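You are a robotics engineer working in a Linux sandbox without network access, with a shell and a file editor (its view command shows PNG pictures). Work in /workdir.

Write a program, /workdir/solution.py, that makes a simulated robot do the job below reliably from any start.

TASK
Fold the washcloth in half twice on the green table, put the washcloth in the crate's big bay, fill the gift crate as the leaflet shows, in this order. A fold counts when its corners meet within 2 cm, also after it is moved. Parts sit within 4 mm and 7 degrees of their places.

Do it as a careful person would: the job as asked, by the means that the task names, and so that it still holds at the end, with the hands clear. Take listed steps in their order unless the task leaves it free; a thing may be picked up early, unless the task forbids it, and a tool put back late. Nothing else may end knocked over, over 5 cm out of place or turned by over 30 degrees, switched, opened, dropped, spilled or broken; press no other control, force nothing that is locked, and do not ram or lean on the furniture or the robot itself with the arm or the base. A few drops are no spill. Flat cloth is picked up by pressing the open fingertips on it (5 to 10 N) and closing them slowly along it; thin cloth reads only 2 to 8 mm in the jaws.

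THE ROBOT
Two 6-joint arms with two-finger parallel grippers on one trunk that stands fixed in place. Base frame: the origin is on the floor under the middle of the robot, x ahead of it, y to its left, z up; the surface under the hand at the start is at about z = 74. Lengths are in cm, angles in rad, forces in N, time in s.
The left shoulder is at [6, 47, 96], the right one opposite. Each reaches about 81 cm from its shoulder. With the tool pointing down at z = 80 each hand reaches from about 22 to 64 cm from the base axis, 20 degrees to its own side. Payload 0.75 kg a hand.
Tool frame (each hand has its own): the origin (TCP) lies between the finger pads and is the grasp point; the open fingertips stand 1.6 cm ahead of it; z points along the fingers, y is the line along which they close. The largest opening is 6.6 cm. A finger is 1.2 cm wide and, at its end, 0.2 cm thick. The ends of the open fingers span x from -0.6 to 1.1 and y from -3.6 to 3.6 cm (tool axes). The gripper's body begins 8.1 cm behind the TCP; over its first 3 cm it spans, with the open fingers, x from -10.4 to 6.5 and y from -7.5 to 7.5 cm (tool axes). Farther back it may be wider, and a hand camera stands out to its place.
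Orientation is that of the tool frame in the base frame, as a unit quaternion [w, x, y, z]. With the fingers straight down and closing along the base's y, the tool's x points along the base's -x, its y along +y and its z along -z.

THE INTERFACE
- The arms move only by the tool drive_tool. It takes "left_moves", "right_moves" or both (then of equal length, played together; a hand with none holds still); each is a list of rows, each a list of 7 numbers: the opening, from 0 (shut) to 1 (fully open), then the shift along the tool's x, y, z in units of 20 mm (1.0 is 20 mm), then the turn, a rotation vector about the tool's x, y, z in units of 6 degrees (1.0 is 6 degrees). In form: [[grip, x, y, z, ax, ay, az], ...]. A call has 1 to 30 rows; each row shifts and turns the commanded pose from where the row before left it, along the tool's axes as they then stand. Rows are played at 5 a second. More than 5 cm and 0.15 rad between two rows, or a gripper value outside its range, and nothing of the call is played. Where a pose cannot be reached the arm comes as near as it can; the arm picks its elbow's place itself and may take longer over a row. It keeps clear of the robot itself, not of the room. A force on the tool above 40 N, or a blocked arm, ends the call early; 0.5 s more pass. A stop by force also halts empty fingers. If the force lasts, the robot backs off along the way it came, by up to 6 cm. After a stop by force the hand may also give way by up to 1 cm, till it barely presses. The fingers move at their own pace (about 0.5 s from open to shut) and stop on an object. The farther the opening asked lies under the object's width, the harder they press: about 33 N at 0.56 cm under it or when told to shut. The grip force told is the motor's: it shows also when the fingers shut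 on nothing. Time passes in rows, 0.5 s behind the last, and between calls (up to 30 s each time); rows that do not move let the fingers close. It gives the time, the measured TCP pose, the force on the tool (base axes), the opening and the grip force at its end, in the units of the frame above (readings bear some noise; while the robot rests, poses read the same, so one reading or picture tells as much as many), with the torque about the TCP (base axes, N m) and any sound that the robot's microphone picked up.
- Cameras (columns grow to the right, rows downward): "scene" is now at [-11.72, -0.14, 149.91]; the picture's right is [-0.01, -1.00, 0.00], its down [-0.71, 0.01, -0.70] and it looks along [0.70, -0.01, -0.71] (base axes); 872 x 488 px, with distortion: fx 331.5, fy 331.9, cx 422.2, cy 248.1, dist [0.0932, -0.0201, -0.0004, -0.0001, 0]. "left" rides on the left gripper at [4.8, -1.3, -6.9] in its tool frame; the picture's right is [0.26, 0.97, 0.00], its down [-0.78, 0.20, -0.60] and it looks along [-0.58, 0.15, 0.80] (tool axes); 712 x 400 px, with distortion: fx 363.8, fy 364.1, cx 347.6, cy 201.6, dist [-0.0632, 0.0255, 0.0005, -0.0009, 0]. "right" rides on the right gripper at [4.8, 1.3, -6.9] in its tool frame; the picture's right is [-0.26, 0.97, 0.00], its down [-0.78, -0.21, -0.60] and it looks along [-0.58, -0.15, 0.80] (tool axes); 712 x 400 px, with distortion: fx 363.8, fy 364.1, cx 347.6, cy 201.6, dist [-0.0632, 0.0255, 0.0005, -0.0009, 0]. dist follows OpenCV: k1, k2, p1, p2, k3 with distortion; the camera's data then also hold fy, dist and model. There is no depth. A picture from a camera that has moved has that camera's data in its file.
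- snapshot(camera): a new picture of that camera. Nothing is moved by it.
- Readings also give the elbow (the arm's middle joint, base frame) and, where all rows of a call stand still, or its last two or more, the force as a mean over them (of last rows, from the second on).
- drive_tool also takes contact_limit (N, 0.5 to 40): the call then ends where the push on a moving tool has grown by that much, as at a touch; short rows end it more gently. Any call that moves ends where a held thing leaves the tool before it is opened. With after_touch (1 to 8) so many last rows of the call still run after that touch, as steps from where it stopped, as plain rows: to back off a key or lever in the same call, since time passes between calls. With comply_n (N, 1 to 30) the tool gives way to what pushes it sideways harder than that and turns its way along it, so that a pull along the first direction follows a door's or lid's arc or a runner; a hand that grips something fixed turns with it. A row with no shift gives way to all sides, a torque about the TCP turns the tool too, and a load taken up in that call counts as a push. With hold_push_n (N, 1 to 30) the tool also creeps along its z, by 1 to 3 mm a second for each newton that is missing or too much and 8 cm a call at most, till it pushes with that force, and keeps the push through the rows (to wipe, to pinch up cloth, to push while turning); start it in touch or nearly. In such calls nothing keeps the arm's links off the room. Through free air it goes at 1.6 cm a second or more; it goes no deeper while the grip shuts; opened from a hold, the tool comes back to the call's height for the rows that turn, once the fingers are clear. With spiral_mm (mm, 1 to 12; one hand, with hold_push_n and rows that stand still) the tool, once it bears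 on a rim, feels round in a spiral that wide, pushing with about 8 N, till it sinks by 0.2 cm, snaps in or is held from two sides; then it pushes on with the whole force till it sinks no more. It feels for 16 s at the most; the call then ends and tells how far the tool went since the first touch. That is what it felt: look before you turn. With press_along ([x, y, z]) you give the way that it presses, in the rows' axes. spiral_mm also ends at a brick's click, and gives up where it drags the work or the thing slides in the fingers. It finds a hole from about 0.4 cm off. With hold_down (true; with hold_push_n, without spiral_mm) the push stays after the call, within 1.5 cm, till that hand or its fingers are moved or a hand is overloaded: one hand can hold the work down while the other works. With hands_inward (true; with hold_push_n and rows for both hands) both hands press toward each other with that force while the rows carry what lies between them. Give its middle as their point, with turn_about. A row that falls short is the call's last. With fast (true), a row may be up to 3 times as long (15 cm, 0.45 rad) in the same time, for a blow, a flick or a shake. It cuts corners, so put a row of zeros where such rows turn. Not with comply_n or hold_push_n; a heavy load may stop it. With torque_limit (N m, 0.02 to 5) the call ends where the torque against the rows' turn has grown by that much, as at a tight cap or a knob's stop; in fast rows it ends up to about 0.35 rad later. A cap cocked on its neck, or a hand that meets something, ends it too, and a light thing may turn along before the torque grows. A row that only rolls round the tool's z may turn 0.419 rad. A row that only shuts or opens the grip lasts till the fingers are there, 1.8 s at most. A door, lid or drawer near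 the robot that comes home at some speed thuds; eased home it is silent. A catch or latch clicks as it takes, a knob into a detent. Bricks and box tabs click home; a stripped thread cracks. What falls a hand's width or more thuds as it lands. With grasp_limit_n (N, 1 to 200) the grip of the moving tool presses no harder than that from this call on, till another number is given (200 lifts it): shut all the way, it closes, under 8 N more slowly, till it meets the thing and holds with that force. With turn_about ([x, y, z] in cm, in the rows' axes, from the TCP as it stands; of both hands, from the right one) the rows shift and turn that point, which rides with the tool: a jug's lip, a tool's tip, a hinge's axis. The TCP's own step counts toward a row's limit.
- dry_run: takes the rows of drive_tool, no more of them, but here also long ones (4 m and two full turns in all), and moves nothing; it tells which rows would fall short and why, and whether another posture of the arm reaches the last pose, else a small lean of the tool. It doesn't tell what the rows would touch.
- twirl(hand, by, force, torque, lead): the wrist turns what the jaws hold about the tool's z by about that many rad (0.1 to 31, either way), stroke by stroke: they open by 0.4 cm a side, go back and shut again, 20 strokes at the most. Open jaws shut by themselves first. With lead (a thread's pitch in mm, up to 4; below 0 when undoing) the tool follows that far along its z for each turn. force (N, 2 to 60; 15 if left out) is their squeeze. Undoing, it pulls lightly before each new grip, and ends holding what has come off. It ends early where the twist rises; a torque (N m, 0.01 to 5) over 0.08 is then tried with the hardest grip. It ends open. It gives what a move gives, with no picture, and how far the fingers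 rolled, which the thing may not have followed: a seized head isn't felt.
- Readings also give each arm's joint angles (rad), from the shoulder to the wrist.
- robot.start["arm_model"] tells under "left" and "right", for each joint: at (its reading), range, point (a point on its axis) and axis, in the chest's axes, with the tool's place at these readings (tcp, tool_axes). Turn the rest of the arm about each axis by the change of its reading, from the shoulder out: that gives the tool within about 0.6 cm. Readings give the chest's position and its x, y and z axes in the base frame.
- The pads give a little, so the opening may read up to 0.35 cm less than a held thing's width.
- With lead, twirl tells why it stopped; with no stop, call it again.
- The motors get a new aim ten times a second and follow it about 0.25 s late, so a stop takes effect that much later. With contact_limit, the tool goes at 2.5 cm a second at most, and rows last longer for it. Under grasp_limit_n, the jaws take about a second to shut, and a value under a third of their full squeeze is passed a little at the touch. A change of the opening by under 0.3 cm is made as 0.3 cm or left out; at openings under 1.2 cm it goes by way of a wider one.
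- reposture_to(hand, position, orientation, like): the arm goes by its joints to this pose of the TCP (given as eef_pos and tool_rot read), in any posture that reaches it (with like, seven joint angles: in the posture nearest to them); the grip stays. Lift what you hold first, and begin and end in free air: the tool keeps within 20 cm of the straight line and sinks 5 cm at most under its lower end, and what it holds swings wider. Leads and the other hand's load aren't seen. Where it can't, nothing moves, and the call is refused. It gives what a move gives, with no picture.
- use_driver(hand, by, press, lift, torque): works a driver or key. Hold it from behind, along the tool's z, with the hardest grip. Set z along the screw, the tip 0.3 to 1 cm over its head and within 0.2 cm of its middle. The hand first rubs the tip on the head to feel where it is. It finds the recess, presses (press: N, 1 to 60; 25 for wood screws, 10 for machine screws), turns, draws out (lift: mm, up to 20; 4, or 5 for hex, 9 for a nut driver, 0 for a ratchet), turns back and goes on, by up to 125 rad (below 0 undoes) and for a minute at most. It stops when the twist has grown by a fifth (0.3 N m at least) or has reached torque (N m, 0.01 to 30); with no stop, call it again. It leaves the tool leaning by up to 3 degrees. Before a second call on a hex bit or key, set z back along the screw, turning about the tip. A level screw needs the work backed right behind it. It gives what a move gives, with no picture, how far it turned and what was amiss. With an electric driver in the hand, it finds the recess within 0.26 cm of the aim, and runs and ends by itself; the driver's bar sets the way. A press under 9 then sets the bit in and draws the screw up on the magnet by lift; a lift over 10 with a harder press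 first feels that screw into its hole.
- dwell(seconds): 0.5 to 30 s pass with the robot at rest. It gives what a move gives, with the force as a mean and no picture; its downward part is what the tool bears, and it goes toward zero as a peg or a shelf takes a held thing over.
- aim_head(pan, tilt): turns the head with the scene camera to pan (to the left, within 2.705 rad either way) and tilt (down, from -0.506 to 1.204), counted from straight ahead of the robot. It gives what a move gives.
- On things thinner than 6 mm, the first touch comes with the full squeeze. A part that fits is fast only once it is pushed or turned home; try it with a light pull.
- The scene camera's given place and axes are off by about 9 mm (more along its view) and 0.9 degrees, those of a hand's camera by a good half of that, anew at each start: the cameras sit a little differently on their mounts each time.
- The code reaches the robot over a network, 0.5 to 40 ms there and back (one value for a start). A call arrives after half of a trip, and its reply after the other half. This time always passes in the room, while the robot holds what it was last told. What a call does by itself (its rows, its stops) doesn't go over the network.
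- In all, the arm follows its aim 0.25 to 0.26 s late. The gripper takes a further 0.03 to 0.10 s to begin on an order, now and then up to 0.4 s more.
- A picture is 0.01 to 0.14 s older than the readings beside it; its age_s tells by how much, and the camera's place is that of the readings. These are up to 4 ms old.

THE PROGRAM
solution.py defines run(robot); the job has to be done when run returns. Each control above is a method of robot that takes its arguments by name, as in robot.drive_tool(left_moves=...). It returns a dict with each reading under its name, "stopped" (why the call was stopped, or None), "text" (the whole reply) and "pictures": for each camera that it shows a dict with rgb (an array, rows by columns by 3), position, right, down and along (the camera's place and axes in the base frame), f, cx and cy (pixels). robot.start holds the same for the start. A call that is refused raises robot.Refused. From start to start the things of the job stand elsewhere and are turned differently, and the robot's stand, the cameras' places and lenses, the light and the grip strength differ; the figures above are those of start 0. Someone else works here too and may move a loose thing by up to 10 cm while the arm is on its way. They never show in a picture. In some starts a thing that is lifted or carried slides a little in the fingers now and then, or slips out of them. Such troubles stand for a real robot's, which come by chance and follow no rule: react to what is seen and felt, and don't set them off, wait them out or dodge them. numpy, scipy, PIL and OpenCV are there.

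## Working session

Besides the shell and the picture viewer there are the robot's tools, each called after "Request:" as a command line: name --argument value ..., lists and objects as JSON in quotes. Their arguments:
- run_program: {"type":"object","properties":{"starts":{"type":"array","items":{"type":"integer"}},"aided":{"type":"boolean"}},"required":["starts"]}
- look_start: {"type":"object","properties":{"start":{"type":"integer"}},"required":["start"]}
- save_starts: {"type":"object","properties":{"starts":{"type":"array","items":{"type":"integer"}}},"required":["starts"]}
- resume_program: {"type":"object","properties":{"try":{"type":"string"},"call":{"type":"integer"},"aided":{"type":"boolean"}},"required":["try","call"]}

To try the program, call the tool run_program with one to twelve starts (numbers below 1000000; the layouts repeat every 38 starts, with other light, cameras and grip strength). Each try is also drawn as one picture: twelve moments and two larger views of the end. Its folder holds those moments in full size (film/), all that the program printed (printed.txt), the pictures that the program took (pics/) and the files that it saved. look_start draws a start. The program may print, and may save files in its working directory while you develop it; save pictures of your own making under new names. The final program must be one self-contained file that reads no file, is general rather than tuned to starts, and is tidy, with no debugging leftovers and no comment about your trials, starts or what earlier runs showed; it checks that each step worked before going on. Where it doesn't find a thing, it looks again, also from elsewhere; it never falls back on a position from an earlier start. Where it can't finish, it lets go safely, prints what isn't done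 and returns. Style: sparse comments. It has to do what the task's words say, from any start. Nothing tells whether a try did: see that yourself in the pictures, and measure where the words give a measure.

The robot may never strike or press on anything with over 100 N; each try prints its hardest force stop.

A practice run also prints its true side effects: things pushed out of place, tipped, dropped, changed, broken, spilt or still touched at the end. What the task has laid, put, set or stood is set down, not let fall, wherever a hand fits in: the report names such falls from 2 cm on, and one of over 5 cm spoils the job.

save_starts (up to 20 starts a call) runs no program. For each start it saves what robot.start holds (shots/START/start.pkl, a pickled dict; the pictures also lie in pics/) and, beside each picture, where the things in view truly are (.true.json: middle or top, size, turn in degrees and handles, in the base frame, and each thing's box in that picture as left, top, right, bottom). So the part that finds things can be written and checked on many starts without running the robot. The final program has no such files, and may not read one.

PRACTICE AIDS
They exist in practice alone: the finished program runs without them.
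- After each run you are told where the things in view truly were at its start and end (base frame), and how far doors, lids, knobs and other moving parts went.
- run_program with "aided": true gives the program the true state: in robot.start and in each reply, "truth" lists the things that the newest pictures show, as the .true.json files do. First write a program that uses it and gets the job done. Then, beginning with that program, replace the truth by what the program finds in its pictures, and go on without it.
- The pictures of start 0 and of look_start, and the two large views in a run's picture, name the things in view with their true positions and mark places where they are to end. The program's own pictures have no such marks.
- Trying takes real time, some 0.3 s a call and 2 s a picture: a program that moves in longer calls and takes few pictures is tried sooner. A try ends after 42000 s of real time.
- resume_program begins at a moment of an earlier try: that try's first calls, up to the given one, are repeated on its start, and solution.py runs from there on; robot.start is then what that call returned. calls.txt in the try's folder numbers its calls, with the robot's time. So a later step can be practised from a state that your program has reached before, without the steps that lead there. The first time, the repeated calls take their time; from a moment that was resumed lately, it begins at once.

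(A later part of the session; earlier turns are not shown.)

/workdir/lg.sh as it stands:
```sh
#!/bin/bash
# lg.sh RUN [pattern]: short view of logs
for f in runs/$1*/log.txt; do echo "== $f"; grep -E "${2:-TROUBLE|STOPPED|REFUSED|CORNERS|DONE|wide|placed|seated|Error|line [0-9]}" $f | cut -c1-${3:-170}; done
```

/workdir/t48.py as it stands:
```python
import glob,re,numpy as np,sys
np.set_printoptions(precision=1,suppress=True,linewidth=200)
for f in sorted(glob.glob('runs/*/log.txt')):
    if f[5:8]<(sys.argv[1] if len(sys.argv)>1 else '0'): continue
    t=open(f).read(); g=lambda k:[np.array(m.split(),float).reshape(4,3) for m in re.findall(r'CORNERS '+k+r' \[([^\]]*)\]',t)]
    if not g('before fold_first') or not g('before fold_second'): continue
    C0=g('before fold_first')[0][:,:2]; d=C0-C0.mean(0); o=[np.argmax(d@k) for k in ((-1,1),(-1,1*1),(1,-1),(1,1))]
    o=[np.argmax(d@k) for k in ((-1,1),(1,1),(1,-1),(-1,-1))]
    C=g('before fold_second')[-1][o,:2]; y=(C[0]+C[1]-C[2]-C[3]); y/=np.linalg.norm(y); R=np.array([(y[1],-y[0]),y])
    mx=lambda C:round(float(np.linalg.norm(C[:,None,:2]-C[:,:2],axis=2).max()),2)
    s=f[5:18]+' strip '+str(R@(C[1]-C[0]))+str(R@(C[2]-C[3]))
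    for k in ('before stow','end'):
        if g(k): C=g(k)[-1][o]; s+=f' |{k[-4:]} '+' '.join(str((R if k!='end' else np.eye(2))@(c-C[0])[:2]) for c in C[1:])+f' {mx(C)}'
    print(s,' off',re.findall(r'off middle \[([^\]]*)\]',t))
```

```bash
cd /workdir; python3 t48.py 091; ./lg.sh 091 "TROUBLE|STOPPED|REFUSED|Trace|Error" 130
```

```text
091_start53/l strip [0.9 1. ][0.6 1.1] |stow [0.8 1. ] [1.  0.3] [ 0.7 -0.8] 1.8 |end [0.4 0. ] [ 0.6 -0.5] [ 0.4 -1.7] 1.75  off ['-0.06  0.05']
091_start56/l strip [0.5 1.2][0.5 1.3] |stow [0.5 1.2] [0.3 1.3] [-1.3  0. ] 2.16 |end [0.6 0.5] [0.3 0.7] [-0.5 -0.3] 1.36  off ['0.07 0.15']
091_start61/l strip [1.1 0.6][0.4 0.8] |stow [1.  0.5] [0.6 0.5] [ 0.4 -1.1] 1.71 |end [1.  0.1] [0.7 0.3] [ 0.5 -1.3] 1.61  off ['0.2  0.18']
091_start68/l strip [0.8 1.3][0.5 1.3] |stow [0.6 1.3] [1.4 0.5] [ 0.1 -0. ] 1.52 |end [0.7 0.2] [ 1.7 -0.3] [ 1.3 -1. ] 1.73  off ['0.3  0.24']
091_start71/l strip [0.7 1.1][0.4 1.3] |stow [0.6 1.1] [0.8 0.6] [ 0.3 -0.3] 1.51 |end [0.3 0.4] [0.7 0.1] [ 0.8 -1.1] 1.58  off ['0.16 0.36']
091_start75/l strip [1.2 0.9][0.6 1.1] |stow [1.2 0.9] [1.2 0.2] [ 0.9 -0.8] 1.73 |end [1. 0.] [ 1.3 -0.2] [ 1.1 -1.4] 1.78  off ['0.14 0.12']
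== runs/091_start53/log.txt
148 STOPPED drive_tool stopped in row 5 (left hand): the held thing left the tool; the commanded pose is now the measured one
218 TROUBLE the second short divider the short plate has got away
== runs/091_start56/log.txt
373 STOPPED drive_tool stopped in row 4 (right hand): the force on the tool changed by as much as was asked; the commanded pose no
387 STOPPED drive_tool stopped in row 4 (right hand): the force on the tool changed by as much as was asked; the commanded pose no
401 STOPPED drive_tool stopped in row 4 (right hand): the force on the tool changed by as much as was asked; the commanded pose no
414 STOPPED drive_tool stopped in row 4 (right hand): the force on the tool changed by as much as was asked; the commanded pose no
415 TROUBLE the gift card the card plate does not go in
== runs/091_start61/log.txt
298 STOPPED drive_tool stopped in row 3 (right hand): the force on the tool changed by as much as was asked; the commanded pose no
== runs/091_start68/log.txt
119 STOPPED drive_tool stopped in row 9 (right hand): the force on the tool changed by as much as was asked; the commanded pose no
== runs/091_start71/log.txt
375 TROUBLE the gift card the card plate does not show in the hand
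== runs/091_start75/log.txt
138 STOPPED drive_tool stopped in row 8 (right hand): the force on the tool changed by as much as was asked; the commanded pose no
```

```bash
cd /workdir && awk '$1>=140' runs/091_start53/log.txt | grep -v -E " jar | fit " | cut -c1-210 | head -70
```

```text
141 observe held right 0.58 0.86 [ 0.02 -0.15  0.08 -0.   -0.    0.01]
141 stands True 0.11 (true [  3.  -10.    2.7] est [  3.18 -10.1    2.79] yaw -90.00 -89.90 tilt 0 0.20 crate [ 38.3 -30. ])
141 DONE the first short divider 211.10
141 CHECKPOINT s3 call 141
143 observe rack left 0.91 1.35 [ 0.01 -0.05  0.08 -0.   -0.    0.  ]
146 left grip 1.00 -5.00 [ 0.01 -0.03  0.06  0.    0.   -0.  ] 0.17
147 drawn 0.17 (true [-11.   65.8   7.4] est [-10.9   65.89   7.41] yaw -86.00 -85.90 tilt 1 0.30 crate [ 38.3 -30. ])
148 STOPPED drive_tool stopped in row 5 (left hand): the held thing left the tool; the commanded pose is now the measured one
153 observe crate None 0.93 0.61 [-0.03  0.01 -0.02  0.    0.   -0.  ]
153 observe rack None 0.77 0.54 [ 0.02  0.05  0.04  0.    0.   -0.  ]
159 wide 0.30 0.66 2.73 (0.66 0.37)
159 observe rack left 0.66 2.73 [-0.01 -0.05  0.1  -0.   -0.    0.01]
162 left grip 1.00 -5.00 [ 0.11  0.05  0.13  0.    0.01 -0.  ] 0.00
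162 drawn 0.00 (true [-13.5  65.7   1. ] est [-11.11  65.79   2.5 ] yaw -86.00 -86.50 tilt 114 0.10 crate [ 38.3 -30. ])
165 observe crate None 0.92 0.49 [-0.03  0.01 -0.02  0.    0.   -0.  ]
165 observe rack None 0.78 0.84 [ 0.02  0.06  0.05  0.    0.   -0.  ]
171 wide 0.30 0.65 3.12 (0.65 0.75)
171 wide 1 0.65 3.12 (0.65 0.68)
171 observe rack left 0.65 3.12 [ 0.01 -0.04  0.14 -0.   -0.    0.  ]
171 wide 0.30 0.61 0.56 (0.61 0.18)
171 wide 1 0.61 0.56 (0.61 0.14)
171 observe rack left 0.61 0.56 [ 0.02  0.02  0.04 -0.   -0.    0.  ]
174 left grip 1.00 -5.00 [-0.06  0.06  0.01  0.01  0.    0.  ] 0.00
174 drawn 0.00 (true [-13.5  65.7   1. ] est [-11.11  65.77   2.5 ] yaw -86.00 -86.50 tilt 114 0.30 crate [ 38.3 -30. ])
177 observe crate None 0.92 0.39 [-0.03  0.01 -0.02  0.    0.   -0.  ]
177 observe rack None 0.77 0.50 [ 0.02  0.07  0.03  0.   -0.   -0.  ]
183 wide 0.30 0.64 1.61 (0.64 0.55)
183 wide 1 0.64 1.61 (0.64 0.43)
183 observe rack left 0.64 1.61 [ 0.01 -0.04  0.1  -0.   -0.    0.  ]
183 wide 0.30 0.61 0.30 (0.59 0.06)
183 wide 1 0.61 0.30 (0.59 0.05)
183 observe rack left 0.61 0.30 [ 0.02 -0.    0.03 -0.   -0.    0.  ]
186 left grip 1.00 -5.00 [-0.08 -0.01  0.06  0.    0.    0.  ] 0.00
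186 drawn 0.00 (true [-13.5  65.7   1. ] est [-11.06  65.77   2.5 ] yaw -86.00 -86.80 tilt 114 0.10 crate [ 38.3 -30. ])
189 observe crate None 0.92 0.37 [-0.03  0.01 -0.02  0.    0.   -0.  ]
189 observe rack None 0.78 0.45 [ 0.01  0.05  0.05  0.    0.   -0.  ]
195 wide 0.30 0.65 1.59 (0.65 0.24)
195 wide 1 0.65 1.59 (0.65 0.16)
195 observe rack left 0.65 1.59 [ 0.   -0.05  0.07 -0.   -0.    0.  ]
195 wide 0.30 0.62 0.58 (0.64 0.11)
195 wide 1 0.62 0.58 (0.64 0.08)
195 observe rack left 0.62 0.58 [ 0.   -0.02  0.01 -0.   -0.    0.  ]
198 left grip 1.00 -5.00 [ 0.    0.09  0.07  0.   -0.    0.  ] 0.00
198 drawn 0.00 (true [-13.5  65.7   1. ] est [-11.14  65.75   2.5 ] yaw -86.00 -86.50 tilt 114 0.20 crate [ 38.3 -30. ])
201 observe crate None 0.92 0.32 [-0.03  0.01 -0.02  0.    0.   -0.  ]
201 observe rack None 0.77 0.50 [ 0.01  0.06  0.04  0.    0.   -0.  ]
207 wide 0.30 0.63 1.79 (0.63 0.46)
207 wide 1 0.63 1.79 (0.64 0.41)
207 observe rack left 0.63 1.79 [ 0.   -0.02  0.1  -0.   -0.    0.  ]
207 wide 0.30 0.59 0.45 (0.60 0.10)
207 wide 1 0.59 0.45 (0.60 0.08)
207 observe rack left 0.59 0.45 [ 0.    0.02  0.04 -0.   -0.    0.  ]
211 left grip 1.00 -5.00 [-0.02  0.08  0.04 -0.    0.01  0.01] 0.00
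211 drawn 0.00 (true [-13.5  65.7   1. ] est [-11.18  65.75   2.5 ] yaw -86.00 -87.10 tilt 114 0.20 crate [ 38.3 -30. ])
214 observe crate None 0.92 0.30 [-0.03  0.01 -0.02  0.    0.   -0.  ]
214 observe rack None 0.80 0.31 [ 0.    0.03  0.04  0.    0.   -0.  ]
218 TROUBLE the second short divider the short plate has got away
218 CHECKPOINT trouble4 call 218
221 FINAL long divider [ -0.2 -10.1   2.7] 180.00 0
221 FINAL short divider [  3.  -10.    2.7] -90.00 0
221 FINAL short divider [-13.5  65.7   1. ] -86.00 114
221 FINAL gift card [-8.1 55.5  3.2] -86.00 0
221 FINAL bath oil bottle [31.8 -3.4  4.9] 177.00 0
221 FINAL bath foam bottle [ 26.2 -21.7   4.9] -120.00 0
221 CORNERS final [ 46.5 -13.8  76.6  46.9 -15.5  77.6  47.1 -14.3  78.1  46.9 -13.8  77.9] xy [1.75 0.78 0.4  1.22 1.7  0.54] 3d 2.01
```

```bash
cd /workdir && sed -n '/DONE the black/,$p' runs/091_start71/log.txt | grep -v -E " jar | fit |FINAL" | cut -c1-250; sed -n '/DONE the black/,$p' runs/091_start56/log.txt | grep -v -E " jar | fit |FINAL" | cut -c1-250
```

```text
349 CHECKPOINT s10 call 349
351 observe rack left 0.87 0.60 [ 0.04 -0.07  0.04 -0.   -0.   -0.  ]
355 left grip 1.00 -2.20 [-0.04 -0.02 -0.06  0.   -0.   -0.01] 0.08
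356 drawn 0.08 (true [-6.6 55.6  8.2] est [-6.31 55.52  8.1 ] yaw -84.00 -84.40 tilt 0 0.30 crate [ 43.3 -36.4])
358 observe held None 1.00 0.13 [-0.    0.02  0.02  0.    0.01 -0.  ]
359 observe held right 1.00 0.21 [ 0.04 -0.07  0.07 -0.   -0.   -0.  ]
363 clamp right None [ 0.19 -0.54 -0.    0.01 -0.    0.01] 0.00 (true [-9.1 39.1  7.6] est [-8.89 39.01  7.81] yaw -89.00 -89.40 tilt 7 2.00 crate [ 43.3 -36.4])
366 observe held None 0.88 4.00 [-0.23 -0.08 -0.08 -0.    0.   -0.  ]
367 wide 1 0.72 1.40 (1.00 1.37)
367 observe held right 1.00 1.37 [-0.24 -0.01 -0.14 -0.    0.11  0.  ]
371 clamp right None [ 0.04  0.37  0.16 -0.   -0.   -0.  ] 0.00 (true [-9.5 39.   7.2] est [-9.35 38.74  7.67] yaw -89.00 -89.50 tilt 27 7.50 crate [ 43.3 -36.4])
374 observe held None 0.81 4.43 [-0.41 -0.11 -0.51 -0.   -0.01 -0.  ]
375 wide 1 0.51 2.34 (0.78 8.01)
375 observe held right 0.78 8.01 [-0.68  0.03 -0.34 -0.    0.27 -0.  ]
375 TROUBLE the gift card the card plate does not show in the hand
375 CHECKPOINT trouble11 call 375
381 DONE the gift card 537.00
381 CHECKPOINT s11 call 381
381 DONE clearing the hands 537.00
381 CHECKPOINT s12 call 381
384 CORNERS final [ 51.4 -20.5  74.9  52.2 -21.6  76.8  52.2 -20.4  76.1  51.7 -20.1  75.6] xy [1.36 0.81 0.5  1.2  1.58 0.58] 3d 2.34
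337 CHECKPOINT s10 call 337
339 wide 0.30 0.70 1.54 (0.74 2.44)
339 observe rack left 0.70 1.54 [ 0.05  0.09  0.13  0.   -0.    0.  ]
343 left grip 1.00 -2.20 [ 0.07  0.24  0.14 -0.01  0.   -0.  ] 0.10
344 drawn 0.10 (true [ 1.5 61.6  8.1] est [ 1.35 61.86  8.1 ] yaw -93.00 -93.60 tilt 1 0.50 crate [ 38.2 -35. ])
346 observe held None 1.00 0.46 [ 0.05 -0.05 -0.02 -0.    0.01  0.  ]
347 observe held right 1.00 0.63 [ 0.07  0.12 -0.03  0.01 -0.    0.  ]
350 clamp right None [-0.21 -0.05  0.03 -0.   -0.01  0.  ] 0.10 (true [-4.6 36.9  8.5] est [-4.56 36.91  8.51] yaw -90.00 -89.70 tilt 1 0.70 crate [ 38.2 -35. ])
353 observe held left 0.87 3.38 [ 0.07  0.01 -0.01  0.01 -0.   -0.02]
353 gauged (true [-4.3 37.1  8.5] est [-4.3  36.95  8.56] yaw -90.00 -90.50 tilt 40 40.80 crate [ 38.2 -35. ])
356 observe crate None 0.97 0.23 [-0.01  0.    0.01  0.   -0.   -0.  ]
356 observe crate right 1.00 0.90 [ 0.08 -0.06  0.05 -0.   -0.   -0.  ]
356 hover (true [-10.8   6.5  10.3] est [-10.92   6.35  10.34] yaw -90.00 -90.50 tilt 12 11.80 crate [ 38.2 -35. ])
362 entry None [-0.66  0.12 -0.27  0.01 -0.01  0.  ] [-8.9 -5.  27.1]
363 entered None [-1.17 -0.04 -0.28  0.01 -0.03 -0.01] [-6.1  1.  27.5] (true [-10.3   6.6   5.9] est [-10.25   7.1    5.16] yaw -90.00 -89.70 tilt 18 1.90 crate [ 38.3 -35. ])
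366 wide 1 0.26 11.30 (0.88 11.87)
366 observe held left 0.88 11.87 [ 1.43  0.12  0.91 -0.   -0.35  0.01]
366 gauged (true [-5.1 36.4  9.3] est [-4.93 36.42  9.24] yaw -103.00 -103.00 tilt 44 44.40 crate [ 38.3 -35. ])
369 observe crate None 1.00 0.46 [ 0.02  0.02  0.01  0.   -0.   -0.  ]
369 observe crate right 1.00 0.70 [ 0.11 -0.07  0.04 -0.   -0.   -0.  ]
369 hover (true [-11.3   6.1  10.1] est [-11.27   6.13  10.05] yaw -90.00 -89.70 tilt 12 12.50 crate [ 38.3 -35. ])
372 entry None [ 0.18  0.17 -0.18  0.    0.    0.  ] [-5.4 -7.7  5. ]
373 STOPPED drive_tool stopped in row 4 (right hand): the force on the tool changed by as much as was asked; the commanded pose now lies on the row's line, as far along as the tool got
373 entered None [-0.79 -0.   -0.73  0.   -0.01  0.01] [0.2 0.2 2.6] (true [-10.3   6.1   5.6] est [-10.31   6.18   5.53] yaw -90.00 -90.40 tilt 1 0.70 crate [ 38.3 -35. ])
377 observe held left 0.90 0.43 [ 0.13  0.04  0.05 -0.    0.01  0.  ]
377 gauged (true [-5.  36.5  9.4] est [-5.05 36.47  9.45] yaw -103.00 -102.80 tilt 44 43.90 crate [ 38.2 -35. ])
380 observe crate None 0.99 0.16 [-0.    0.02  0.01  0.   -0.   -0.  ]
380 observe crate right 1.00 0.63 [ 0.12 -0.05  0.07 -0.   -0.   -0.  ]
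380 hover (true [-11.    6.2  10.2] est [-11.12   6.16  10.22] yaw -90.00 -90.10 tilt 12 12.50 crate [ 38.2 -35. ])
386 entry None [ 0.13  0.03 -0.12  0.    0.01  0.01] [-6.  -5.4  6.5]
387 STOPPED drive_tool stopped in row 4 (right hand): the force on the tool changed by as much as was asked; the commanded pose now lies on the row's line, as far along as the tool got
387 entered None [-0.8  -0.11 -0.72  0.01 -0.01  0.01] [1.9 1.8 1.5] (true [-10.39   5.92   5.6 ] est [-10.2    6.19   5.53] yaw -91.00 -90.70 tilt 1 0.50 crate [ 38.28 -34.9 ])
391 observe held left 0.88 0.09 [ 0.08 -0.05  0.02 -0.    0.    0.  ]
391 gauged (true [-4.9 36.4  9.3] est [-4.84 36.35  9.35] yaw -102.00 -102.50 tilt 44 43.80 crate [ 38.3 -35. ])
394 observe crate None 0.99 0.93 [ 0.05  0.05  0.01  0.   -0.   -0.  ]
394 observe crate right 1.00 1.27 [ 0.18  0.    0.1   0.   -0.01 -0.  ]
394 hover (true [-11.    5.9  10.2] est [-11.03   5.75  10.22] yaw -91.00 -90.40 tilt 13 12.80 crate [ 38.3 -35. ])
400 entry None [ 0.05 -0.02 -0.1   0.    0.01  0.  ] [-0.8 -3.8  3.4]
401 STOPPED drive_tool stopped in row 4 (right hand): the force on the tool changed by as much as was asked; the commanded pose now lies on the row's line, as far along as the tool got
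401 entered None [-0.86 -0.22 -0.67 -0.01 -0.01  0.  ] [0.4 1.1 0.6] (true [-10.39   5.92   5.5 ] est [-10.11   6.27   5.53] yaw -90.00 -90.00 tilt 1 0.50 crate [ 38.48 -34.8 ])
405 observe held left 0.87 0.28 [-0.    0.05 -0.02 -0.    0.    0.  ]
405 gauged (true [-5.51 35.91  9.5 ] est [-4.72 36.01  9.53] yaw -102.00 -102.40 tilt 44 43.90 crate [ 38.38 -34.9 ])
408 wide 0.30 0.98 6.80 (0.98 0.54)
408 observe crate None 0.98 0.54 [ 0.18  0.15  0.01  0.   -0.   -0.01]
408 observe crate right 1.00 0.39 [ 0.09 -0.06  0.03 -0.   -0.   -0.  ]
408 hover (true [-10.99   5.91  10.3 ] est [-11.03   5.9   10.31] yaw -90.00 -89.60 tilt 13 12.50 crate [ 38.38 -34.9 ])
413 entry None [ 0.19 -0.02 -0.1   0.    0.    0.01] [-2.6 -5.1  3.8]
414 STOPPED drive_tool stopped in row 4 (right hand): the force on the tool changed by as much as was asked; the commanded pose now lies on the row's line, as far along as the tool got
414 entered None [-0.81 -0.21 -0.69  0.   -0.01  0.  ] [0.9 2.1 1.4] (true [-10.29   6.12   5.5 ] est [-10.1    6.22   5.51] yaw -91.00 -90.20 tilt 1 0.30 crate [ 38.58 -34.8 ])
415 TROUBLE the gift card the card plate does not go in
415 CHECKPOINT trouble11 call 415
421 DONE the gift card 631.30
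421 CHECKPOINT s11 call 421
421 DONE clearing the hands 631.30
421 CHECKPOINT s12 call 421
424 CORNERS final [ 47.6 -19.5  74.9  47.1 -19.8  76.9  47.9 -18.8  76.1  48.2 -19.   75.5] xy [0.58 0.76 0.78 1.28 1.36 0.36] 3d 2.08
```

```bash
cd /workdir; ls; wc -l src/*
```

```text
__pycache__
build.sh
build0.sh
cl.py
cl2.py
dev.py
ed.py
full.py
hp.py
kin.py
kit.py
lab2.py
lg.sh
lib0.py
lint.py
m1.py
m10.py
m11.py
m12.py
m13.py
m14.py
m15.py
m16.py
m17.py
m18.py
m19.py
m2.py
m20.py
m21.py
m22.py
m23.py
m24.py
m25.py
m26.py
m27.py
m28.py
m29.py
m3.py
m30.py
m31.py
m32.py
m33.py
m34.py
m35.py
m36.py
m37.py
m38.py
m39.py
m4.py
m40.py
m5.py
m6.py
m7.py
m8.py
m9.py
m_cal.py
m_fr.py
mk.sh
mk3.sh
off.py
pics
pics.py
pinchlab.py
rect.py
res.sh
runs
sheet.py
shots
solution.py
spy.py
src
start0
t1.py
t10.py
t11.py
t12.py
t13.py
t14.py
t15.py
t16.py
t17.py
t18.py
t19.py
t2.py
t20.py
t21.py
t22.py
t23.py
t24.py
t25.py
t26.py
t27.py
t28.py
t29.py
t3.py
t30.py
t31.py
t32.py
t33.py
t34.py
t35.py
t36.py
t37.py
t38.py
t39.py
t4.py
t40.py
t41.py
t42.py
t43.py
t44.py
t45.py
t46.py
t47.py
t48.py
t49.py
t5.py
t50.py
t51.py
t52.py
t53.py
t54.py
t55.py
t56.py
t57.py
t58.py
t59.py
t6.py
t7.py
t8.py
t9.py
tmp
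truth.py
    72 src/a_base.py
   322 src/b_vision.py
   291 src/c_robot.py
   314 src/d_world.py
   183 src/e_setup.py
   365 src/f_cloth.py
   405 src/g_plates.py
   258 src/h_jars.py
    50 src/i_job.py
  2260 total
```

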